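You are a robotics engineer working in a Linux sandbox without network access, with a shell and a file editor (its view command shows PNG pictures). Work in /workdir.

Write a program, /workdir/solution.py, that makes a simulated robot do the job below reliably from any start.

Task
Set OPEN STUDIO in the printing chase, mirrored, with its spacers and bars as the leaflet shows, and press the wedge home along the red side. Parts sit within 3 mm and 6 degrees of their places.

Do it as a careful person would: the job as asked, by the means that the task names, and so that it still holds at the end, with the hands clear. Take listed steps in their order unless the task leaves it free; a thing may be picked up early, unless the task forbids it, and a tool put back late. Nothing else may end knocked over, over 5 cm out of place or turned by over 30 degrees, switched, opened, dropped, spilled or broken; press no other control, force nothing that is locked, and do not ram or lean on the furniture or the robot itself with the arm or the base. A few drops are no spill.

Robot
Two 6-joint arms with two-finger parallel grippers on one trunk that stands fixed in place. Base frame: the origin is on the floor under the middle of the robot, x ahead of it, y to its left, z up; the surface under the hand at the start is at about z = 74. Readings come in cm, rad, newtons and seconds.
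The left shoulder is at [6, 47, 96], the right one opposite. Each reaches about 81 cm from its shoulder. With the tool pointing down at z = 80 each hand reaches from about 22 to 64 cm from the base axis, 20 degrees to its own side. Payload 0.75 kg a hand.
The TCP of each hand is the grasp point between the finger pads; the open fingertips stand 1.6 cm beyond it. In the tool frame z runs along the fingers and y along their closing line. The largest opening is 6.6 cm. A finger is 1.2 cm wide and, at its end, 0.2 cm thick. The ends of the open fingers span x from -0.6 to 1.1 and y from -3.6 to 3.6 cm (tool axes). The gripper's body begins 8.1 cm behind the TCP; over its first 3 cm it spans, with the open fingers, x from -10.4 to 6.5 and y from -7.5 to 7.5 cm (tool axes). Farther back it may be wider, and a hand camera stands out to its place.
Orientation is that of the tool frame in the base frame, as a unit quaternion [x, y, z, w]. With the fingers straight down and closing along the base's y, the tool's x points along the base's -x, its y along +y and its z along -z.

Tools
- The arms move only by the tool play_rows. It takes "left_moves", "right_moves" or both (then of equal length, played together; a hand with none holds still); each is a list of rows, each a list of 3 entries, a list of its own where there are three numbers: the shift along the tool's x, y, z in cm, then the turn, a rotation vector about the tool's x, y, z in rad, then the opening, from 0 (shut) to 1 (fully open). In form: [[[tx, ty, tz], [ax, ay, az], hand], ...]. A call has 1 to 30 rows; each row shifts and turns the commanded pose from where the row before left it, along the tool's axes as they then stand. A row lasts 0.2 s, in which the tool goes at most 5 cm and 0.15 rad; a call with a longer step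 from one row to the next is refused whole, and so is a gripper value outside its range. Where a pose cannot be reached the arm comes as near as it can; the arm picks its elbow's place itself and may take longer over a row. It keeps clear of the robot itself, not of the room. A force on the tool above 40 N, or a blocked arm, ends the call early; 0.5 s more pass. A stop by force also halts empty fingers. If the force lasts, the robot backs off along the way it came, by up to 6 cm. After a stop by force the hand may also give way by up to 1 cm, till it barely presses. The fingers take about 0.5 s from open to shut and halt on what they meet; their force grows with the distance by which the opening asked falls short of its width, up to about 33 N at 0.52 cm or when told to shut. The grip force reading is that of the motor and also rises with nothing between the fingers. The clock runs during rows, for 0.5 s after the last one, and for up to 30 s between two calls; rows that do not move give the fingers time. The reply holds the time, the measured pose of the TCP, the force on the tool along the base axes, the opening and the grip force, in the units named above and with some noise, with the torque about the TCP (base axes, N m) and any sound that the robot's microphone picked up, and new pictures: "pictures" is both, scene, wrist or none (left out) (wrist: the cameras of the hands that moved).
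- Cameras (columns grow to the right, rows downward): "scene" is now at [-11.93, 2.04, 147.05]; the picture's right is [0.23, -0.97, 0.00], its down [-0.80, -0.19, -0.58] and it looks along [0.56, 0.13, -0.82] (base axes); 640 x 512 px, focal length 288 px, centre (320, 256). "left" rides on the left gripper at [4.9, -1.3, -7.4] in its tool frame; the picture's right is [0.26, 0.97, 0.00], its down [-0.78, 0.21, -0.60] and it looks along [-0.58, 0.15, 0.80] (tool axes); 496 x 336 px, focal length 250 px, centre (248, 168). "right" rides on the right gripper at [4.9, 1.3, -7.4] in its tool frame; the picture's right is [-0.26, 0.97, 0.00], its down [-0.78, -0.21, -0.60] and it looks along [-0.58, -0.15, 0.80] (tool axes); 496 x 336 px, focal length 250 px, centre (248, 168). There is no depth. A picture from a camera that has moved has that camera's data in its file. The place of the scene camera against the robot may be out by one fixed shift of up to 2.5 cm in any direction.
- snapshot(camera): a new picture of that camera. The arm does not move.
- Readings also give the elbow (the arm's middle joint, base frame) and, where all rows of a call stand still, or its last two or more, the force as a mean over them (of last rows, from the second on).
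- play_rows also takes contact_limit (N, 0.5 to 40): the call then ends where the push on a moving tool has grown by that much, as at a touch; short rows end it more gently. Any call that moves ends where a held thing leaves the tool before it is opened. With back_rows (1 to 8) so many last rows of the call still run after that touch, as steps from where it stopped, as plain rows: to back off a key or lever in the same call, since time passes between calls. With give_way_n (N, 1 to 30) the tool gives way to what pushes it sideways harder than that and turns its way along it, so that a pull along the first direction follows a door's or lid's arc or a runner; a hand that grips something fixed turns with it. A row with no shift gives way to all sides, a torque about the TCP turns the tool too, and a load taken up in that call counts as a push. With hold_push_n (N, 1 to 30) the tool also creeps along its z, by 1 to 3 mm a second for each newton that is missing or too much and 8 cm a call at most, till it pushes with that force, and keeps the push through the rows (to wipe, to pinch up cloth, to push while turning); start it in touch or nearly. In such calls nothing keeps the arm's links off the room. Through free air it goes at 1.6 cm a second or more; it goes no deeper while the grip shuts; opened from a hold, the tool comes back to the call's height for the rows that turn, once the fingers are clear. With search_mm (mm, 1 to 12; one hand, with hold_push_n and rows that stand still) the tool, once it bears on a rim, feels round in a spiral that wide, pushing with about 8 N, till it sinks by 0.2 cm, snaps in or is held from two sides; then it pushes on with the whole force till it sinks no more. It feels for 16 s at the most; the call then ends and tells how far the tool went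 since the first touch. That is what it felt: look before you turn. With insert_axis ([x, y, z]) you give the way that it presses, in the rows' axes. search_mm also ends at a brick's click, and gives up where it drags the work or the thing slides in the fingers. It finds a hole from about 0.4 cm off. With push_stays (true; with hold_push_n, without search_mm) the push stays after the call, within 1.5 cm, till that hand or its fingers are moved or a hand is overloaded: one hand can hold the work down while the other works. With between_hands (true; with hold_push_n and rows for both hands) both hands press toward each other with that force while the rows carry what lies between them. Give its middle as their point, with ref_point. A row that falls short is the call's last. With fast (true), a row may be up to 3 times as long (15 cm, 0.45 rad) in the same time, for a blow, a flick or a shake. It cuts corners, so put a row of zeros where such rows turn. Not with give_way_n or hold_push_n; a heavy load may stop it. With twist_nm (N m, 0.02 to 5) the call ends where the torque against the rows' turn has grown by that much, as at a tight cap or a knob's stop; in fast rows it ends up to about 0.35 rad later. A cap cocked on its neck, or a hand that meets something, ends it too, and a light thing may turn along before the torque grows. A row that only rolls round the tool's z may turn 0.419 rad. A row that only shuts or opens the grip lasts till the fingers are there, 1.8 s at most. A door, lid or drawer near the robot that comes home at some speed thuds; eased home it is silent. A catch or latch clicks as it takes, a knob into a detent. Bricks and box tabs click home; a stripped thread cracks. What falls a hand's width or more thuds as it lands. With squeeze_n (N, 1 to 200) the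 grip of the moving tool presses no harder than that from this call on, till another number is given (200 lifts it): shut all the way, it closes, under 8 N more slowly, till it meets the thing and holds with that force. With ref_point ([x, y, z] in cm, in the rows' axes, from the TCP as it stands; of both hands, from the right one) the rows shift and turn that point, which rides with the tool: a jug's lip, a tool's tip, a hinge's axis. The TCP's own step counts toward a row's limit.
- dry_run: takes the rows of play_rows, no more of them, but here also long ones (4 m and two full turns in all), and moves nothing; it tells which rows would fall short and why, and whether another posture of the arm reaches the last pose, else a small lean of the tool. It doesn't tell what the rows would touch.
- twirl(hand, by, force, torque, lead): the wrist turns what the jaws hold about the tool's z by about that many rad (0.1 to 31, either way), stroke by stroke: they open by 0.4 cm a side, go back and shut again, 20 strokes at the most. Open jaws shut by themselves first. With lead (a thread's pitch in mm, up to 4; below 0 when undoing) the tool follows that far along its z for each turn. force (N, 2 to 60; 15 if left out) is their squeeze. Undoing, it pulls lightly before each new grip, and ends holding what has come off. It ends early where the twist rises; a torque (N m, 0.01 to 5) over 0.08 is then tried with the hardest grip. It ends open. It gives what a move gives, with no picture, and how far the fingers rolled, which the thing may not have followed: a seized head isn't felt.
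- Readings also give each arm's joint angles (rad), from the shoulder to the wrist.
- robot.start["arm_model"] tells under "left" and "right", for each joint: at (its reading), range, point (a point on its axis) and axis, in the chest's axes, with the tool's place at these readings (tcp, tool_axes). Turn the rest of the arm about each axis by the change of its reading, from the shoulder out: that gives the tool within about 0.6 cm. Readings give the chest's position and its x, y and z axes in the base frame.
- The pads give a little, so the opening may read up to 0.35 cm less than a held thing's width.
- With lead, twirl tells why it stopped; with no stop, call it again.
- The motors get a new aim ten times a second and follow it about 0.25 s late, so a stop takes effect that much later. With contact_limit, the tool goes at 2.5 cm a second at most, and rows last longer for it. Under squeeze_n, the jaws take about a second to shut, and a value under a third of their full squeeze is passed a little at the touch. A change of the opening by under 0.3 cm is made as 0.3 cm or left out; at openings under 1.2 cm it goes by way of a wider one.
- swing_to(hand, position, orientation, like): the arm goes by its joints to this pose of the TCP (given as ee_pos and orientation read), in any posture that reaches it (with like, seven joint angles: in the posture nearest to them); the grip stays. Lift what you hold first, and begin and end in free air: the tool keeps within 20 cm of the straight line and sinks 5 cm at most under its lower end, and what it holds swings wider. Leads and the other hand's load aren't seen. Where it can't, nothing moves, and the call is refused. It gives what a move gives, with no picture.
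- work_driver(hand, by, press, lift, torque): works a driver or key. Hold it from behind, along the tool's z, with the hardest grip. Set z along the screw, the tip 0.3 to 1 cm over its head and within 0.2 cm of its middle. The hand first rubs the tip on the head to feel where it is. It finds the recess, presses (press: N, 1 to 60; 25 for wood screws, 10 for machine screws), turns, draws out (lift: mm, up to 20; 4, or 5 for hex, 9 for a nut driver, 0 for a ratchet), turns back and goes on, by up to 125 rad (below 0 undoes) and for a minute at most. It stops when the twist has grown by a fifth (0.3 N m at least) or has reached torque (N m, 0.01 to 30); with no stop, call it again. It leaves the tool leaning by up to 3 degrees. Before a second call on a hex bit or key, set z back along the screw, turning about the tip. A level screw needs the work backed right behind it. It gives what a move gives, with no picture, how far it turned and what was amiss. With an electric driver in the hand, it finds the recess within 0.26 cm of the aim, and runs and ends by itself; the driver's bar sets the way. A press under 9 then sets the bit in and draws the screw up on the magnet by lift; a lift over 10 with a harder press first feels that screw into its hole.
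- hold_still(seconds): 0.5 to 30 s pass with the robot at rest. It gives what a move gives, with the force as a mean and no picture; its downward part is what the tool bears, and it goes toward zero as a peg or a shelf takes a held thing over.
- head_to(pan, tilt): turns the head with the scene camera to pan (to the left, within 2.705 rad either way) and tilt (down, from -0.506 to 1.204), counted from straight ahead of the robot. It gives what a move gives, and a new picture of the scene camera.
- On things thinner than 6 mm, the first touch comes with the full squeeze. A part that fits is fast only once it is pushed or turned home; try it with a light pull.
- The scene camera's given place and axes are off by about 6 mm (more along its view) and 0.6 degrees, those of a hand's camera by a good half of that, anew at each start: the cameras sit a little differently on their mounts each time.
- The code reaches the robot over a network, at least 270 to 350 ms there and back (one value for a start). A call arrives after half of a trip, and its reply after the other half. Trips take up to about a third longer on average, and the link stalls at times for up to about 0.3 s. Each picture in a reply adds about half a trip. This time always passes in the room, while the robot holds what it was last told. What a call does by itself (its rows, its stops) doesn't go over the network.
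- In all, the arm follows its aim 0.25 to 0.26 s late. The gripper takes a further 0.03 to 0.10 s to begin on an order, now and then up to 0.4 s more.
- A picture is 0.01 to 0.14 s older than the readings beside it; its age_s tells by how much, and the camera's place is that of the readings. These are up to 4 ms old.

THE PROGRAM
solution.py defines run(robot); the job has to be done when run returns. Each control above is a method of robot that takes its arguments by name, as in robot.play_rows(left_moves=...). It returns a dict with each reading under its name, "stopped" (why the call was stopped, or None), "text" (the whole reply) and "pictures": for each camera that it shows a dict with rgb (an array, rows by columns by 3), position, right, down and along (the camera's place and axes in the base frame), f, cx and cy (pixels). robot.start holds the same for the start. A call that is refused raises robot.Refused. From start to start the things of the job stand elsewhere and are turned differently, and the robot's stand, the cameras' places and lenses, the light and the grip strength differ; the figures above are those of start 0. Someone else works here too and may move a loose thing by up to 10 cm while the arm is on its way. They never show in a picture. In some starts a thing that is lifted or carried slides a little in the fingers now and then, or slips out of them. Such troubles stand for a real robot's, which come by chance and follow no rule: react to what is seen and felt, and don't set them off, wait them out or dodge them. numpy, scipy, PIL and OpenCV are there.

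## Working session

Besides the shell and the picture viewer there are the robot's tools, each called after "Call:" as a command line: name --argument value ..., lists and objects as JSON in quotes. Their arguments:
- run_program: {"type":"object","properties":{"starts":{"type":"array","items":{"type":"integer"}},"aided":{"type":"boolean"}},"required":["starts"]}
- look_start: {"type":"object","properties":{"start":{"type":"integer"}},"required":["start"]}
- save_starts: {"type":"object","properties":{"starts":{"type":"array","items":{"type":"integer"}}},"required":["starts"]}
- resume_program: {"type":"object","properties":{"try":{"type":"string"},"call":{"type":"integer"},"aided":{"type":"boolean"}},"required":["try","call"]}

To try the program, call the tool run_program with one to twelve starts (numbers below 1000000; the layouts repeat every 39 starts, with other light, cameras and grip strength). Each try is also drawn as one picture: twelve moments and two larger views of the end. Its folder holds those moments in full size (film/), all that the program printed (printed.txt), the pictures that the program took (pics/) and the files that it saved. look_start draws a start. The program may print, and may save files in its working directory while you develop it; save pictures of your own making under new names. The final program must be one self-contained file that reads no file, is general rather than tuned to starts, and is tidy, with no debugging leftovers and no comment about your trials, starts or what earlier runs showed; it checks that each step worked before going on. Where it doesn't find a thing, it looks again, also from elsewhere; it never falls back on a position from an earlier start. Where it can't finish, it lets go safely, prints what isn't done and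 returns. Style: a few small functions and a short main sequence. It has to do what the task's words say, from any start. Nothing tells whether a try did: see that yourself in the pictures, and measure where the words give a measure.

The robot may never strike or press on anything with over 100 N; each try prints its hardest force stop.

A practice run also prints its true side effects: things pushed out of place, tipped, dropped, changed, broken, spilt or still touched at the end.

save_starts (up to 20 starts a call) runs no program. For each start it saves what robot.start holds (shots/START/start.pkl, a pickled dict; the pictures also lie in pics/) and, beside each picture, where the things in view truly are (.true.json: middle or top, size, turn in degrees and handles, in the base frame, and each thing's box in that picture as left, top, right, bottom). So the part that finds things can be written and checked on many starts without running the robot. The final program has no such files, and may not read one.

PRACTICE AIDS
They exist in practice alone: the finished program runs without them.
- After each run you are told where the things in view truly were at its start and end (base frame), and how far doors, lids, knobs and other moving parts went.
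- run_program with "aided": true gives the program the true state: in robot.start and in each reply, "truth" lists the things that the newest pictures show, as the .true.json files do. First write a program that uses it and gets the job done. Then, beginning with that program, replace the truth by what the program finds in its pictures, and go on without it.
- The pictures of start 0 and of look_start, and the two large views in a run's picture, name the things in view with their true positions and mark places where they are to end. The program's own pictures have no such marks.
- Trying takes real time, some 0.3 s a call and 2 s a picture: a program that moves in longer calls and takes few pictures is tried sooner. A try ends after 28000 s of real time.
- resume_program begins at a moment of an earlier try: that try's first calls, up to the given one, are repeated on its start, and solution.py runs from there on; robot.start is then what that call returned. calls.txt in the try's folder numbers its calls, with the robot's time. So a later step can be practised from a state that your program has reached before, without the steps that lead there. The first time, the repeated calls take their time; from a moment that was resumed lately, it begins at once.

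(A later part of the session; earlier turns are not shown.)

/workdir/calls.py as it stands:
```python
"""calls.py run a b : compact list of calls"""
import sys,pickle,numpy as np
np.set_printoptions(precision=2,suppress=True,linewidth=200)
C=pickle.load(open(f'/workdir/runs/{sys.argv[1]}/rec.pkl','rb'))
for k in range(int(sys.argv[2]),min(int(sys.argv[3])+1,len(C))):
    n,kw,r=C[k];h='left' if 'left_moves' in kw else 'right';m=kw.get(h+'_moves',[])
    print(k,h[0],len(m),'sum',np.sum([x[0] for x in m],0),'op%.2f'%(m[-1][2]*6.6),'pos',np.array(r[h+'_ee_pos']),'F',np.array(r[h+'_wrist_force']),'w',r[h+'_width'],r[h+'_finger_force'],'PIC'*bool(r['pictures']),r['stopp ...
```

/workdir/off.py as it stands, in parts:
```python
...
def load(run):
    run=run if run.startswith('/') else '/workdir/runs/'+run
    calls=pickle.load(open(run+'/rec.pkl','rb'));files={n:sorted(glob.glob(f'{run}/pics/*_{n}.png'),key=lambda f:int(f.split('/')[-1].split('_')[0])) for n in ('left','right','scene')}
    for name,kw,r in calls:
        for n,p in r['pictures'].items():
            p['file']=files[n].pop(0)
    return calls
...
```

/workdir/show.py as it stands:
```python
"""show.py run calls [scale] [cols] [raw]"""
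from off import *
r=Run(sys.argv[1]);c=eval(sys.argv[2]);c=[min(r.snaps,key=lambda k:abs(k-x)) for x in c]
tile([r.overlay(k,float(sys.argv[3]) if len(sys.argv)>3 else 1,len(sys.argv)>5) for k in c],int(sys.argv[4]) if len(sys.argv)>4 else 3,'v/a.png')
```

```bash
cd /workdir && grep '!' runs/054_start274/log.txt | cut -c1-200 | awk '$1>=470 && $1<=720'; echo; grep '!' runs/054_start282/log.txt | cut -c1-200 | awk '$1>=395 && $1<=700'; echo;  grep '!' runs/054_start275/log.txt | cut -c1-200 | awk '$1>=80 && $1<=380'
```

```text
 479 !examine D#8 0.84 0.84 [ 0.04 -0.    0.11 -0.   -0.01  0.  ]
 479 !set D#8 left 1.35 [-0.23 -0.2   0.07  0.    0.    0.02] True true(-0.3,-0.2,0.1 y1 t0) ch[37.0, 13.9]-90
 510 !examine I#11 0.31 0.39 [ 0.25 -0.98  0.69 -0.03  0.41 -0.04]
 510 !set I#11 left 3.60 [-0.1  -0.9   0.05  0.    0.   -0.  ] False true(-2.0,-0.5,-0.5 y-89 t90) ch[37.0, 13.9]-90
 510 !earlier I#11 2 [-0.1  -0.9   0.05  0.    0.   -0.  ]
 515 !stage I#11 (35.88,19.27,75.00 y69.9 t90.0) None 1000 None
 515 !drag I#11 (35.88,19.27,75.00 y69.9 t90.0) [-1.57 -0.65  0.  ]
 532 !stage I#11 (34.89,18.64,75.07 y132.4 t94.9) left 3.53 (33.98,27.92,75.36 y47.1 t11.5)
 577 !examine I#11 0.90 0.90 [ 0.03 -0.    0.02 -0.01  0.01  0.  ]
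 577 !set I#11 left 0.90 [-0.21 -0.89  0.06  0.   -0.    0.01] True true(-0.2,-0.8,0.1 y1 t0) ch[37.0, 13.9]-90
 606 !examine O#10 0.76 0.77 [ 0.01  0.05  0.12  0.03 -0.01  0.01]
 606 !set O#10 left 1.35 [-0.11 -0.54  0.06 -0.    0.   -0.01] True true(-0.1,-0.5,0.1 y0 t0) ch[37.0, 13.9]-90
 610 !trouble the bar is not where it was 
 634 !examine bar#18 0.71 0.75 [-0.25  0.09  0.52  0.1  -0.    0.04]
 634 !set bar#18 right 5.09 [-0.51 -0.98  0.07  0.    0.   -0.05] True true(-2.4,-1.2,0.8 y0 t6) ch[37.0, 13.9]-90
 634 !earlier bar#18 0 [-0.51 -0.98  0.07  0.    0.   -0.05]
 634 !stage bar#18 (32.86,14.39,75.26 y87.2 t0.0) left 6.69 (33.98,31.42,74.95 y132.2 t0.0)
 640 !trouble no room for the fingers beside the bar 
 640 !stage bar#18 (32.72,16.39,75.28 y88.8 t0.1) left 5.37 (33.98,31.42,74.95 y-136.2 t0.0)
 682 !examine bar#18 0.95 0.96 [ 0.    0.02  0.02 -0.01  0.01  0.  ]
 682 !set bar#18 left 0.90 [-0.08 -1.19  0.03 -0.    0.    0.01] True true(-0.0,-1.2,0.0 y0 t0) ch[37.0, 13.9]-90
 697 !pushed bar#18 [ 0.05 -0.61 -0.01  0.   -0.   -0.01] True true(0.1,-0.6,0.0 y0 t0) ch[37.0, 13.9]-90
 712 !pushed bar#18 [ 0.08 -0.13 -0.    0.   -0.    0.  ] True true(0.1,-0.1,0.0 y0 t0) ch[37.0, 13.9]-90
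 720 !handover (45.07,-7.36,78.85 y-179.3 t90.5) right 1.08 (4.15,1.58,0.00 y-0.0 t90.0) (43.00,-7.17,78.50 y-149.6 t35.0)

 410 !examine T#3 0.74 0.75 [ 0.09 -0.07  0.13 -0.06 -0.07 -0.01]
 410 !set T#3 left 1.85 [-0.23 -0.2   0.06  0.   -0.   -0.01] True true(-0.2,-0.2,0.1 y0 t0) ch[40.5, 4.1]-90
 413 !trouble the U is not where it was 
 444 !examine U#13 0.77 0.76 [-0.01  0.02  0.08 -0.01  0.01  0.  ]
 444 !set U#13 left 1.91 [-0.27 -0.28  0.06 -0.    0.   -0.01] True true(-0.2,-0.3,0.1 y0 t0) ch[40.5, 4.1]-90
 474 !examine D#12 0.83 0.83 [ 0.02 -0.02  0.1  -0.    0.01  0.  ]
 474 !set D#12 left 1.35 [-0.17 -0.16  0.07 -0.    0.   -0.  ] True true(-0.1,-0.2,0.1 y0 t0) ch[40.5, 4.1]-90
 483 !trouble the I does not sit in the fingers as it should 
 507 !trouble the left hand has met something 
 542 !examine I#11 0.79 0.71 [-0.12 -0.02  0.25 -0.01  0.18  0.01]
 542 !set I#11 left 0.95 [-0.16 -0.48  0.07 -0.   -0.   -0.  ] True true(-0.1,-0.4,0.1 y0 t0) ch[40.5, 4.1]-90
 576 !examine O#10 0.80 0.80 [ 0.05  0.07  0.14  0.03 -0.02  0.01]
 576 !set O#10 left 2.23 [-0.09 -0.22  0.08 -0.    0.   -0.  ] True true(0.0,-0.2,0.1 y0 t0) ch[40.5, 4.1]-90
 576 !stage bar#18 (63.44,-15.82,75.63 y90.6 t0.1) right 4.90 (59.45,-31.04,74.95 y0.6 t0.0)
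 620 !examine bar#18 0.92 0.94 [ 0.08 -0.04  0.02  0.02  0.01  0.  ]
 620 !set bar#18 right 1.75 [ 0.12 -1.25  0.03 -0.    0.01 -0.  ] True true(0.1,-1.2,0.0 y0 t0) ch[40.5, 4.1]-90
 633 !pushed bar#18 [-0.04 -0.16 -0.   -0.    0.    0.01] True true(-0.0,-0.1,0.0 y0 t0) ch[40.5, 4.1]-90
 636 !trouble the wedge lies otherwise than it seemed 
 644 !handover (44.19,-18.71,78.08 y87.2 t90.0) right 1.36 (4.15,1.58,0.00 y-0.0 t90.0) (33.00,-12.07,78.50 y-137.8 t35.0)
 647 !taking (32.90,-12.14,78.36 y-138.0 t34.9) left 0.79 (-0.35,0.00,2.04 y-0.0 t180.0)
 656 !foot 0.00 (0.06,-0.21,1.83 y0.5 t179.5)
 664 !foot 0.00 (0.00,0.03,1.76 y0.2 t179.9)
 667 !foot 1.34 (0.12,0.11,1.37 y0.1 t179.8)
 690 !examine wedge#19 0.89 0.95 [ 0.02 -0.    0.2  -0.01 -0.03  0.  ]
 690 !set wedge#19 left 0.79 [ 0.02 -0.29  0.08  0.    0.    0.  ] True true(0.1,-0.2,0.2 y0 t0) ch[40.5, 4.1]-90
 696 !press 6 (0.18,-5.15,2.42 y-179.8 t179.6) [0.8, -1.2, 11.1]
 697 !heard snap
 697 !press 10 (0.09,-5.12,2.26 y-180.0 t179.7) [1.5, -0.3, 18.5]

  88 !chase (37.10,4.11,74.79 y-89.9 t0.1) (37.00,3.98,74.79 y-90.4 t0.1)
  93 !trouble the spacer is not where it was 
  95 !stage spacer#20 (47.87,-14.57,75.53 y-0.9 t3.7) right 3.31 (41.13,-10.02,74.95 y179.1 t0.0)
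 120 !gauge spacer#20 1.75 1.80
 144 !examine spacer#20 0.99 0.88 [ 0.28  0.06  0.4  -0.01 -0.26  0.01]
 144 !set spacer#20 right 1.49 [-0.23 -0.11  0.01 -0.    0.   -0.  ] True true(-0.1,-0.2,0.0 y-1 t0) ch[36.7, 4.0]-89
 173 !examine O#10 0.79 0.81 [ 0.01 -0.03  0.13 -0.05  0.01  0.  ]
 173 !set O#10 left 0.57 [-0.34 -0.19  0.06 -0.   -0.   -0.  ] True true(-0.3,-0.2,0.1 y0 t0) ch[36.8, 4.0]-90
 196 !examine P#11 0.84 0.83 [ 0.01 -0.02  0.02 -0.01  0.01  0.  ]
 196 !set P#11 left 0.35 [-0.28 -0.17  0.05  0.   -0.   -0.  ] True true(-0.2,-0.2,0.1 y1 t0) ch[36.8, 4.0]-90
 196 !stage E#4 (66.78,31.04,75.15 y36.0 t0.0) left 2.49 (51.63,45.98,75.25 y-54.0 t0.0)
 237 !examine E#4 0.82 0.82 [ 0.03  0.01  0.06  0.   -0.01  0.  ]
 237 !set E#4 left 0.35 [-0.18 -0.1   0.07 -0.    0.    0.  ] True true(-0.1,-0.1,0.1 y1 t0) ch[36.8, 4.0]-90
 264 !examine N#13 0.83 0.83 [ 0.03  0.02  0.07  0.   -0.02  0.  ]
 264 !set N#13 left 0.30 [-0.18 -0.1   0.07  0.   -0.   -0.  ] True true(-0.1,-0.1,0.1 y1 t0) ch[36.8, 4.0]-90
 272 !gauge spacer#16 1.75 1.80
 276 !trouble no room for the fingers beside the spacer 
 276 !stage spacer#16 (40.53,-22.72,74.91 y-1.7 t6.6) right 3.19 (41.13,-24.02,74.95 y-1.5 t0.0)
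 299 !gauge spacer#16 1.75 1.80
 333 !examine spacer#16 0.74 0.94 [ 0.04  0.21  0.73  0.26  0.02 -0.  ]
 333 !set spacer#16 right 5.60 [-0.24 -0.34  0.74 -0.02  0.26  0.  ] False true(-0.1,-0.4,1.0 y1 t13) ch[36.8, 4.0]-90
 333 !earlier spacer#16 0 [-0.24 -0.34  0.74 -0.02  0.26  0.  ]
 333 !stage spacer#16 (41.00,10.12,75.94 y-90.1 t14.7) left 1.36 (41.13,17.98,74.95 y-179.9 t0.0)
 360 !gauge spacer#16 1.79 1.80
```

```bash
cd /workdir && cat src/p4_world.py
```

```text
# ---------------------------------------------------------------- the world: arm errors and things in one filter

STOCK = dict.fromkeys(SHAPES, 1) | {"O": 2, "spacer": 2, "bar": 2}
SURE = 0.88                                                 # belief that leaves no doubt of what a thing is
SLOTS = 32                                                  # things that the filter has room for
LETTERS = tuple("OPENSTUDI")
PARTS = ("spacer", "bar", "wedge")
BOARDS = ("letter board", "bar board")
SCENERY = ("leaflet", *BOARDS)
FLAT_KINDS = ("chase", *SCENERY)
ARM_ERRORS = np.repeat([0.045, 0.01, 0.6, 0.01, 0.3, 0.012, 0.12, 0.005], [6, 4, 3, 3, 3, 3, 3, 3])
SLID = np.array([0.3, 0.3, 0.002, 0.0002, 0.0002, 0.05])    # deviations of a thing that was pushed on its base
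TUMBLED = np.array([0.4, 0.4, 0.3, 0.15, 0.15, 0.15])       # and of one that may have tipped as well


class Thing:
    def __init__(self, kind, pose, slot):
        self.kind, self.pose, self.slot = kind, pose, slot
        self.cells = slice(56 + 6 * slot, 62 + 6 * slot)
        self.flat = kind in FLAT_KINDS      # known to lie flat on what is under it
        self.seen = -1                      # number of the last picture that showed it
        self.misses = 0                     # pictures since then that should have shown it
        self.sightings = self.setbacks = 0
        self.rating = 0                     # the best belief that a picture gave it
        self.detail = 0                     # pixels a cm in the best picture that told what it is
        self.failures = []                  # poses of a hand that could not take it
        self.held = self.placed = self.inspected = self.gauged = self.staged = self.cramped = self.pressed = False

    @property
    def shape(self):
        return SHAPES[self.kind]

    @property
    def sure(self):
        confirmed = self.rating > SURE and not self.misses and (self.inspected or not self.fallen)
        return self.held or self.placed or self.kind == "leaflet" or confirmed

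    @property
    def fallen(self):
        return self.shape.colour_at(self.pose) == "brown"

    @property
    def upright(self):
        return self.pose[2, 2] > 0.75

    @property
    def position(self):
        return self.pose[:3, 3]


class World:
    """A Kalman filter over the errors of both arms (28 numbers each) and the poses of all things."""

    def __init__(self, robot):
        self.robot, self.errors, self.things, self.count = robot, np.zeros(56), [], 0
        self.covariance = np.diag(np.r_[ARM_ERRORS, ARM_ERRORS, np.zeros(6 * SLOTS)] ** 2)
        self.home = None                    # where the chase stood
        self.forme = []                     # the parts in the chase, in the order of setting
        self.snapped = False                # whether the wedge was heard to go home
        self.focus = None                   # the thing that was last to be moved
        self.hands = [Hand(self, name) for name in SIDES]

    @property
    def chase(self):
        return self.all("chase")[0]

    def lacks(self, kind):
        return len([thing for thing in self.all(kind) if thing.sure]) < STOCK[kind]

    def shown(self, kind):
        """Whether the last picture showed a thing of this kind."""
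        return any(thing.seen == self.count for thing in self.all(kind))

    def all(self, kind):
        """The things of a kind, the surest first."""
        things = [thing for thing in self.things if thing.kind == kind]
        return sorted(things, key=lambda thing: (thing.misses, not thing.sure, -thing.rating))

    def loose(self):
        """The parts that are still to be set."""
        return [thing for thing in self.things if thing.kind in LETTERS + PARTS and not thing.placed]

    def in_chase(self, thing):
        return (np.abs(apply(inv(self.chase.pose), thing.position)[:2]) < INNER + 1.5).all()

    def placed(self, *without):
        return [(thing.shape, thing.pose) for thing in self.things if thing not in without]

    def add(self, kind, pose, deviations):
        slot = min(set(range(len(self.things) + 1)) - {thing.slot for thing in self.things})
        self.things.append(Thing(kind, pose, slot))
        self.reset(self.things[-1], pose, deviations)
        return self.things[-1]

    def reset(self, thing, pose, deviations):
        """Start a thing afresh at a pose, with nothing that ties it to the rest of the state."""
        thing.pose = max(pose @ thing.shape.alike, key=lambda pose: round(pose[2, 2], 3))
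        thing.flat, thing.gauged, thing.misses, thing.sightings = thing.kind in FLAT_KINDS, False, 0, 0
        self.covariance[thing.cells] = self.covariance[:, thing.cells] = 0
        self.loosen(thing, deviations)

    def lodge(self, thing, seat):
        """A part has been put at about this pose in the chase, and shares the chase's uncertainty from now on."""
        chase, tie = self.chase, np.eye(len(self.covariance))
        poses = chase.pose @ seat @ thing.shape.alike
        thing.pose = min(poses, key=lambda pose: norm(twist_between(thing.pose, pose)[3:]))
        thing.flat, thing.placed, thing.misses = True, True, 0
        tie[thing.cells] = lever(thing.position - chase.position) @ tie[chase.cells]
        self.covariance = tie @ self.covariance @ tie.T
        self.loosen(thing, (0.2, 0.2, 0.04, 0.004, 0.004, 0.1 / thing.shape.radius))

    def loosen(self, thing, deviations):
        self.covariance[thing.cells, thing.cells] += np.diag(np.square(deviations))

    def slide_chase(self, pose, deviation):
        """The chase has been pushed to about this pose, with all that is in it."""
        chase, slopes = self.chase, np.zeros((len(self.covariance), 6))
        motion, deviations = pose @ inv(chase.pose), SLID * (1, 1, 0, 0, 0, 0.5) * deviation / 0.3
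        for thing in self.things:
            if thing is chase or thing.placed:
                thing.pose = motion @ thing.pose
                slopes[thing.cells] = lever(thing.position - pose[:3, 3]) * deviations
                self.loosen(thing, SLID * 0.3 * thing.placed)
        self.covariance += slopes @ slopes.T

    def correct(self, slopes, residual, noise):
        """One Kalman update."""
        gain = self.covariance @ slopes.T @ inv(slopes @ self.covariance @ slopes.T + noise)
        keep, step = np.eye(len(gain)) - gain @ slopes, gain @ residual
        self.covariance = keep @ self.covariance @ keep.T + gain @ noise @ gain.T
        self.errors += step[:56]
        for thing in self.things:
            thing.pose = nudged(thing.pose, step[thing.cells])

    def drift(self, hand, travel):
        """Let the part of an arm's error that no model explains change with the joints' travel."""
        cells, kept = slice(hand.cells.stop - 6, hand.cells.stop), np.exp(-travel - 0.01)
        self.errors[cells] *= kept
        self.covariance[cells] *= kept
        self.covariance[:, cells] *= kept
        self.covariance[cells, cells] += np.diag(ARM_ERRORS[-6:] ** 2) * (1 - kept ** 2)

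    def view_slopes(self, hand, thing):
        """How a thing's pose, as the hand's camera sees it, depends on the state; and its covariance."""
        slopes = np.zeros((6, len(self.covariance)))
        slopes[:, thing.cells] = np.eye(6)
        slopes[:, hand.cells] = -lever(thing.position - hand.pose[:3, 3]) @ hand.error_slopes()
        return slopes, slopes @ self.covariance @ slopes.T + 1e-9 * np.eye(6)

    def absorb(self, hand, picture, thing, match, rating):
        """Take a match into the filter.  A thing that is not where it was has been moved."""
        slopes, spread = self.view_slopes(hand, thing)
        noise = inv(match.weight + np.diag([0.1, 0.1, 0.1, 1, 1, 1]))
        pose = min(match.pose @ thing.shape.alike, key=lambda pose: norm(twist_between(thing.pose, pose)[3:]))
        residual = twist_between(thing.pose, pose) + noise @ match.pull
        noise = noise * np.interp(match.score, (0.5, 0.8), (9, 1)) + np.diag(np.repeat([0.02, 0.003], 3) ** 2)
        if thing.kind in SCENERY:       # their outlines are too often hidden to be trusted far
            noise = noise + np.diag([0.4, 0.4, 3, 0.3, 0.3, 0.03]) ** 2
        surprise = residual @ inv(spread + noise) @ residual
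        if surprise > 25:
            slide = np.abs(residual) * (SLID > 0.01)
            only_slid = residual @ inv(spread + noise + np.diag(slide ** 2)) @ residual < 25
            thing.flat &= thing.kind in FLAT_KINDS or only_slid
            self.loosen(thing, slide if thing.flat else np.abs(residual) + TUMBLED)
        note("absorb", thing, match, rating, surprise)
        self.correct(slopes, residual, noise)
        thing.seen, thing.misses, thing.sightings = self.count, 0, thing.sightings + 1
        thing.rating = max(thing.rating, rating)
        self.flatten(thing)
        picture.pose = hand.pose @ hand.mount

    def ground(self, position):
        """Height of what a part at this position would lie on."""
        for thing in self.things:
            inside = np.abs(apply(inv(thing.pose), position)[:2])
            if thing.kind == "chase" and (inside < INNER).all():
                return thing.position[2] + FLOOR
            if thing.kind in BOARDS and (inside < thing.shape.half[:2]).all():
                return TABLE + MAT_HEIGHT
        return TABLE

    def flatten(self, thing):
        """Once a thing is clearly lying flat, hold its height and tilt to that."""
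        level = levelled(thing.pose)
        level[2, 3] = self.ground(thing.position) + thing.shape.height(level)
        residual, slopes = twist_between(thing.pose, level)[2:5], np.eye(len(self.covariance))[thing.cells][2:5]
        spread = slopes @ self.covariance @ slopes.T + np.diag([0.06, 0.006, 0.006]) ** 2
        sure = thing.sightings > 1 and (spread.diagonal() < (0.04, 0.002, 0.002)).all()
        if sure and not thing.flat and residual @ inv(spread) @ residual < 9:
            self.correct(slopes, residual, np.diag([0.03, 0.002, 0.002]) ** 2)
            thing.flat = True

    def expected(self, hand, picture, thing):
        """Match of a known thing where it should be, with its belief and the share of it in view."""
        others, distance = self.placed(thing), norm(thing.position - picture.eye)
        in_view = picture.sees(apply(thing.pose, thing.shape.corners * 0.9), Solids(others)).mean()
        spread = self.view_slopes(hand, thing)[1]
        blur = np.sqrt(spread.diagonal() @ np.repeat([1, thing.shape.radius ** 2], 3)) * picture.focal / distance
        if blur > 30 + thing.shape.radius or (thing.shape.radius < 4 and (in_view < 0.3 or distance > 40)):
            return None, 0, 0
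        match = fit(picture, thing.shape, thing.pose, spread, others, search=blur > 3)
        if match.count < (45 if thing.kind == "chase" else 25 if thing.kind in BOARDS else 14):
            return None, 0, 0
        return match, belief(picture, thing.shape, match, others), in_view

    def track(self, hand, picture, thing):
        """Look for a known thing where it should be, then a little farther round."""
        (match, rating, in_view), others = self.expected(hand, picture, thing), self.placed(thing)
        if match is None:
            return
        if rating < 0.75 and in_view > 0.45 and thing.kind not in SCENERY:
            spread = self.view_slopes(hand, thing)[1] + np.diag((SLID * 1.5 if thing.flat else TUMBLED) ** 2)
            second = fit(picture, thing.shape, thing.pose, spread, others)
            better = belief(picture, thing.shape, second, others)
            if better > max(rating + 0.12, 0.7) and not (thing.placed and sticks_in(thing.shape, second.pose, others)):
                match, rating = second, better
        if thing.kind not in FLAT_KINDS and not thing.placed and rating > 0.3:
            match, rating = self.reread(picture, thing, match, rating)
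        known = thing.rating > SURE and match.count > 30 and match.score > (0.62 if thing.kind == "chase" else 0.7)
        lost = thing.misses and thing in self.loose()
        twin = lost and sticks_in(thing.shape, match.pose, self.trusted(thing.kind))
        if not twin and (known or (rating > 0.62 and match.score > 0.5)):
            self.absorb(hand, picture, thing, match, rating)
        elif norm(thing.position - picture.eye) < 32 and thing.kind not in SCENERY:
            thing.misses += bool(in_view > 0.8 or (thing.placed and rating < 0))    # below 0: not its face
        note("track", thing, match, rating, in_view)

    def reread(self, picture, thing, match, rating):
        """Let the most detailed picture so far decide what a thing is and which way round it lies."""
        others = self.placed(thing)
        detail = detail_of(picture, thing.shape, match.pose, others)
        if detail > thing.detail:
            better, kind, other = recognise(picture, thing.kind, match.pose, others, search=False)
            if better > 0.74:
                thing.detail = detail
                turned = min(norm(twist_between(match.pose, pose)[3:]) for pose in other.pose @ thing.shape.alike) > 1
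                if kind != thing.kind or turned:
                    note("reread", thing, kind, other, rating, better, detail)
                    thing.kind = kind
                    self.reset(thing, other.pose, TUMBLED * 3)
                    return other, better
        return match, rating

    def examine(self, thing, first, second):
        """Tell from pictures from two sides whether a part in the chase lies flat or is perched on an edge."""
        shape, level, others = thing.shape, levelled(thing.pose), self.placed(thing)
        level[2, 3] = self.chase.position[2] + FLOOR + shape.height(level)

        def weigh(pose, lift, tilt):
            spread, matches = np.diag([0.25, 0.25, lift, tilt, tilt, 0.1 / shape.radius]) ** 2, []
            for picture in (first, second, first):
                matches.append(fit(picture, shape, pose, spread, others, search=len(matches) < 2))
                pose = matches[-1].pose
                spread = inv(inv(spread) + matches[-1].weight) + np.diag(np.repeat([0.05, 0.005], 3)) ** 2
            scores, counts = np.array([(match.score, match.count) for match in matches[1:]]).T
            return np.average(scores, weights=np.clip(counts - 7, 0.01, 25)), pose
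        sides = [(level[:3, axis] * sign, 2 * shape.half[axis]) for axis in (0, 1) for sign in (1, -1)]
        perches = [nudged(level, np.r_[rise / 2 * Z, np.cross(way, Z) * min(rise / length, 0.6)])
                   for way, length in sides for rise in (0.7, 1.3)]
        flat, _ = weigh(level, 0.06, 0.01)
        perched, pose = max((weigh(pose, 0.1, 0.1 / shape.radius) for pose in perches), key=FIRST)
        note("!examine", thing, flat, perched, twist_between(level, pose))
        if perched > flat + 0.1:
            self.reset(thing, pose, TUMBLED * 0.5)
        thing.misses = 2 * (max(flat, perched) < 0.62)

    def observe(self, hand, picture):
        """Track all known things in a picture, the best landmarks first."""
        def worth(thing):
            match, rating, _ = self.expected(hand, picture, thing)
            return min(rating, match.score) * match.count ** 0.15 if match and thing.kind not in SCENERY else 0
        due = [thing for thing in (self.things if hand.oriented else self.all("chase"))
               if not thing.held and thing.seen < self.count]
        for thing in sorted(due, key=worth, reverse=True):
            self.track(hand, picture, thing)
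        if sum(thing.placed and thing.seen == self.count for thing in self.things) > 1:
            self.chase.seen = self.count        # it also shows by the parts in it
        self.forget()

    def forget(self):
        """Drop the things that no longer show, and the doubtful finds of which enough are known."""
        surplus = [thing for kind in PARTS if not self.lacks(kind) for thing in self.all(kind)[STOCK[kind]:]]
        if not any(self.lacks(kind) for kind in LETTERS):
            surplus += [thing for thing in self.things if thing.fallen and not thing.sure]
        self.things = [thing for thing in self.things if thing.placed or thing.held or thing.kind == "chase"
                       or (thing.misses < 1 + 2 * (thing.rating > SURE) and thing not in surplus)]

    def doubt(self):
        """Count a setback against the part being worked on; after several it is forgotten, to be sought anew."""
        if self.focus in self.loose() and not any(hand.held for hand in self.hands):
            self.focus.setbacks += 1
            if self.focus.setbacks > 2:
                self.things.remove(self.focus)

    def discover(self, hand, picture, spots):
        """Check spots against the picture, and take in the things that they turn out to be."""
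        camera = picture.pose
        found = [recognise(picture, kind, pose, self.trusted(kind)) for _, kind, pose in spots
                 if not self.taken(picture, kind, pose)]
        for rating, kind, match in sorted(found, key=lambda result: -result[0]):
            match.pose = picture.pose @ inv(camera) @ match.pose
            plain = in_plain_view(picture, SHAPES[kind], match) and not self.taken(picture, kind, match.pose)
            note("found" if plain else "unfit", kind, match, rating)
            if plain and rating > (0.62 if kind in BOARDS else SURE if kind == "chase" else 0.74):
                self.adopt(hand, picture, kind, match, rating)
        self.forget()

    def trusted(self, kind):
        """Shapes and poses of the things that a new find of this kind must not clash with."""
        return [(thing.shape, thing.pose) for thing in self.things
                if thing.sure and not kind == thing.kind in FLAT_KINDS]

    def taken(self, picture, kind, pose):
        """Whether a thing of this kind at this pose would stick in others, or is explained by them."""
        core, eye = apply(pose, grid(*[(-0.6, 0, 0.6)] * 3) * SHAPES[kind].half), picture.eye
        if kind in FLAT_KINDS:
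            flat = [(thing.shape, thing.pose) for thing in self.things if kind != thing.kind in FLAT_KINDS]
            return (Solids(flat).distance(core) < 0.9).mean() > 0.1
        behind, others = eye + (core - eye) * (TABLE + 0.9 - eye[2]) / (core[:, 2:] - eye[2]), self.trusted(kind)
        return Solids(others).hide(eye, behind).mean() > 0.65 or sticks_in(SHAPES[kind], pose, others)

    def adopt(self, hand, picture, kind, match, rating):
        """A find takes the place of a doubtful thing there, or of a lost one of its kind, or is a new one."""
        pose, deviations, shape = match.pose, TUMBLED * 3, SHAPES[kind]
        if kind in FLAT_KINDS:
            pose, deviations = shift(*pose[:2, 3], TABLE + shape.half[2]) @ turn(Z, heading(pose)), SLID * 15
        if kind == "chase" and self.shown(kind):
            return
        rivals = [thing for thing in self.things if kind == thing.kind in BOARDS
                  or not (thing.sure or thing.kind in FLAT_KINDS or kind in FLAT_KINDS)
                  and Solids([(shape, pose)]).distance(apply(thing.pose, thing.shape.corners * 0.4)).min() < 0.3]
        if any(thing.rating > rating and not thing.misses for thing in rivals):
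            return
        self.things = [thing for thing in self.things if thing not in rivals]
        lost = [thing for thing in self.all(kind) if (thing.misses and not thing.sure) or kind in FLAT_KINDS]
        if not lost and len(self.things) == SLOTS:
            return
        thing = lost[-1] if lost else self.add(kind, pose, deviations)
        if kind == "chase" and self.forme:
            self.slide_chase(pose, 1.5)
        elif kind not in FLAT_KINDS or norm(twist_between(thing.pose, pose) * (1, 1, 1, 9, 9, 9)) > 6:
            thing.placed = thing.inspected = thing.staged = False
            thing.detail = detail_of(picture, shape, match.pose, self.placed(thing))
            self.reset(thing, pose, deviations)
        self.absorb(hand, picture, thing, match, rating)


def detail_of(picture, shape, pose, others):
    """Pixels a cm on a thing's top, or on a letter's face or foot; less if that is seen aslant or in part."""
    sight, up = picture.eye - pose[:3, 3], Z if shape.glyph is None else pose[:3, 2]
    top = apply(pose, grid(*[(-0.9, 0, 0.9)] * 3) * shape.half)
    shown = picture.sees(top[np.argsort(-top[:, 2])[:9]], Solids(others)).mean()
    return picture.focal * abs(sight @ up) / (sight @ sight) * shown ** 2


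def sticks_in(shape, pose, others):
    core = apply(pose, grid(*[(-0.6, 0, 0.6)] * 3) * shape.half)
    return (Solids(others).distance(core + 0.3 * Z) < 0).mean() > 0.15


def levelled(pose):
    """The pose turned by the least angle that stands one of its axes upright."""
    axis = pose[:3, np.abs(pose[2, :3]).argmax()]
    spin = np.cross(axis * np.sign(axis[2]), Z)
    return nudged(pose, np.r_[0, 0, 0, spin * np.arcsin(min(norm(spin), 1)) / (norm(spin) + 1e-12)])


def in_plain_view(picture, shape, match):
    """Whether a find lies on the table and enough of it shows to tell what it is."""
    foot = match.pose[2, 3] - shape.height(match.pose) - TABLE
    level = np.abs(match.pose[2, :3]).max() > (0.93 if shape.colour_at(match.pose) == "brown" else 0.75)
    shown = picture.sees(apply(match.pose, grid(*[(-0.9, 0, 0.9)] * 3) * shape.half), Solids([])).mean()
    return shown > (0.5 if shape.colour == "grey" else 0.7) and (shape.radius > 8 or (-1 < foot < 1.9 and level))
```

```bash
cd /workdir && awk '$1>=607 && $1<=641' runs/054_start274/log.txt | grep -i "bar#\|settled\|pushed\|eased\|!" | cut -c1-190; python3 calls.py 054_start274 606 636 | cut -c1-160 | grep -i "pic\|wrist" | head -20
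```

```text
 610 track bar#18 [s0.38 n56 (58.87,-5.91,75.90 y90.0 t1.6)] 0.09 0.50
 610 !trouble the bar is not where it was 
 612 absorb bar#18 [s0.66 n70 (56.67,-5.86,75.47 y90.2 t10.4)] 0.72 250.33
 612 track bar#18 [s0.66 n70 (56.67,-5.86,75.47 y90.2 t10.4)] 0.72 1.00
 614 absorb bar#18 [s0.59 n45 (56.50,-5.85,75.57 y90.0 t9.2)] 0.64 1.38
 614 track bar#18 [s0.59 n45 (56.50,-5.85,75.57 y90.0 t9.2)] 0.64 0.38
 616 settled 0.09
 617 settled 0.07
 618 take bar#18 1.70 1.59 (4.24,-0.20,3.62 y0.3 t157.4)
 621 load bar#18 [s0.95 n34 (32.36,13.39,78.08 y90.6 t5.6)] [-0.53 -0.07 -0.21  0.03  0.01  0.  ]
 621 absorb bar#17 [s0.91 n14 (38.81,13.87,75.21 y90.1 t0.6)] 0.76 1.75
 621 track bar#17 [s0.91 n14 (38.81,13.87,75.21 y90.1 t0.6)] 0.76 0.38
 623 load bar#18 [s0.83 n34 (32.61,14.04,78.49 y89.9 t5.1)] [0.01 0.01 0.   0.   0.   0.  ]
 623 absorb bar#17 [s0.93 n14 (38.83,13.87,75.22 y90.0 t0.6)] 0.76 1.38
 623 track bar#17 [s0.93 n14 (38.83,13.87,75.22 y90.0 t0.6)] 0.76 0.38
 624 settled 0.10
 625 settled 0.05
 626 pushed (0.45,-4.62,1.69 y180.0 t5.4) [4.8, 10.1, -3.9]
 627 pushed (0.17,-4.63,0.98 y179.9 t0.2) [-4.6, -10.3, 3.7]
 628 eased (0.21,-4.76,1.02 y-180.0 t0.4) [5.4, 11.2, -4.5]
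 632 absorb bar#18 [s0.77 n56 (32.59,14.18,75.24 y89.8 t0.1)] 0.74 4.80
 632 track bar#18 [s0.77 n56 (32.59,14.18,75.24 y89.8 t0.1)] 0.74 0.50
 634 absorb bar#17 [s0.98 n20 (38.86,13.77,75.23 y89.7 t0.6)] 0.85 0.73
 634 track bar#17 [s0.98 n20 (38.86,13.77,75.23 y89.7 t0.6)] 0.85 0.38
 634 absorb bar#18 [s0.66 n72 (32.86,14.50,75.27 y86.3 t0.1)] 0.73 67.84
 634 track bar#18 [s0.66 n72 (32.86,14.50,75.27 y86.3 t0.1)] 0.73 0.75
 634 !examine bar#18 0.71 0.75 [-0.25  0.09  0.52  0.1  -0.    0.04]
 634 !set bar#18 right 5.09 [-0.51 -0.98  0.07  0.    0.   -0.05] True true(-2.4,-1.2,0.8 y0 t6) ch[37.0, 13.9]-90
 634 !earlier bar#18 0 [-0.51 -0.98  0.07  0.    0.   -0.05]
 634 !stage bar#18 (32.86,14.39,75.26 y87.2 t0.0) left 6.69 (33.98,31.42,74.95 y132.2 t0.0)
 638 absorb bar#18 [s0.91 n52 (32.72,16.38,75.26 y88.8 t0.1)] 0.95 210.01
 638 track bar#18 [s0.91 n52 (32.72,16.38,75.26 y88.8 t0.1)] 0.95 0.50
 638 absorb bar#17 [s0.98 n16 (38.86,13.81,75.22 y89.7 t0.6)] 0.80 0.57
 638 track bar#17 [s0.98 n16 (38.86,13.81,75.22 y89.7 t0.6)] 0.80 0.25
 640 absorb bar#18 [s0.86 n63 (32.72,16.40,75.28 y88.8 t0.2)] 0.93 7.14
 640 track bar#18 [s0.86 n63 (32.72,16.40,75.28 y88.8 t0.2)] 0.93 0.50
 640 absorb bar#17 [s0.92 n39 (38.85,13.88,75.23 y89.5 t0.6)] 0.96 3.66
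 640 track bar#17 [s0.92 n39 (38.85,13.88,75.23 y89.5 t0.6)] 0.96 0.62
 640 !trouble no room for the fingers beside the bar 
 640 !stage bar#18 (32.72,16.39,75.28 y88.8 t0.1) left 5.37 (33.98,31.42,74.95 y-136.2 t0.0)
606 l 1 sum [0 0 0] op6.60 pos [33.67 18.97 80.43] F [-0.9  1.2  1.6] w 6.58 0.0 PIC   
610 r 1 sum [0 0 0] op6.60 pos [ 58.25 -11.03  80.02] F [-8.2 -5.6  0.7] w 6.58 0.1 PIC   
612 r 1 sum [0 0 0] op6.60 pos [54.55 -6.16 89.97] F [ 9.8  6.7 -0.6] w 6.58 0.0 PIC   
614 r 1 sum [0 0 0] op6.60 pos [ 55.2  -11.07  79.86] F [-2.6  0.1  1.5] w 6.58 0.0 PIC   
621 r 1 sum [0 0 0] op0.00 pos [31.87  8.75 78.95] F [-1.8 -3.6  1.5] w 1.59 33.0 PIC   
623 r 1 sum [0 0 0] op0.00 pos [31.93  9.48 79.49] F [-3.4 -8.6  1.4] w 1.59 32.6 PIC   
632 r 1 sum [0 0 0] op6.60 pos [32.07  9.11 83.44] F [ 0.4 -0.3 -4.1] w 6.55 0.0 PIC   
634 r 1 sum [0 0 0] op6.60 pos [27.83 11.48 84.76] F [ 3.7  9.  -2.1] w 6.55 0.1 PIC   
```

```bash
cd /workdir && export OMP_NUM_THREADS=1 && python3 show.py 054_start274 "[610,612,614,621,623,632,634,638]" 1.3 3; python3 - <<'E'
from off import *
c=load('054_start274')
for k in (606,610,612,614,621,623,632,634,638):
    print(k,[(t['centre'],t['yaw'],t['tilt']) for t in c[k][2].get('truth',[]) if 'bar' in t['name'] and 'board' not in t['name']])
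E
```

```text
606 [([58.4, -5.7, 75.6], -90.0, 0), ([38.6, 13.8, 75.2], -90.0, 0)]
610 [([56.2, -3.5, 75.6], -90.0, 0), ([38.6, 13.8, 75.2], -90.0, 0)]
612 [([56.2, -3.5, 75.6], -90.0, 0), ([38.6, 13.8, 75.2], -90.0, 0)]
614 [([56.2, -3.5, 75.6], -90.0, 0), ([38.6, 13.8, 75.2], -90.0, 0)]
621 [([32.2, 16.1, 78.3], -89.0, 3), ([38.6, 13.8, 75.2], -90.0, 0)]
623 [([32.3, 16.8, 78.7], -90.0, 2), ([38.6, 13.8, 75.2], -90.0, 0)]
632 [([32.4, 16.3, 76.0], -90.0, 6), ([38.6, 13.8, 75.2], -90.0, 0)]
634 [([32.4, 16.3, 76.0], -90.0, 6), ([38.6, 13.8, 75.2], -90.0, 0)]
638 [([32.4, 16.3, 76.0], -90.0, 6), ([38.6, 13.8, 75.2], -90.0, 0)]
```

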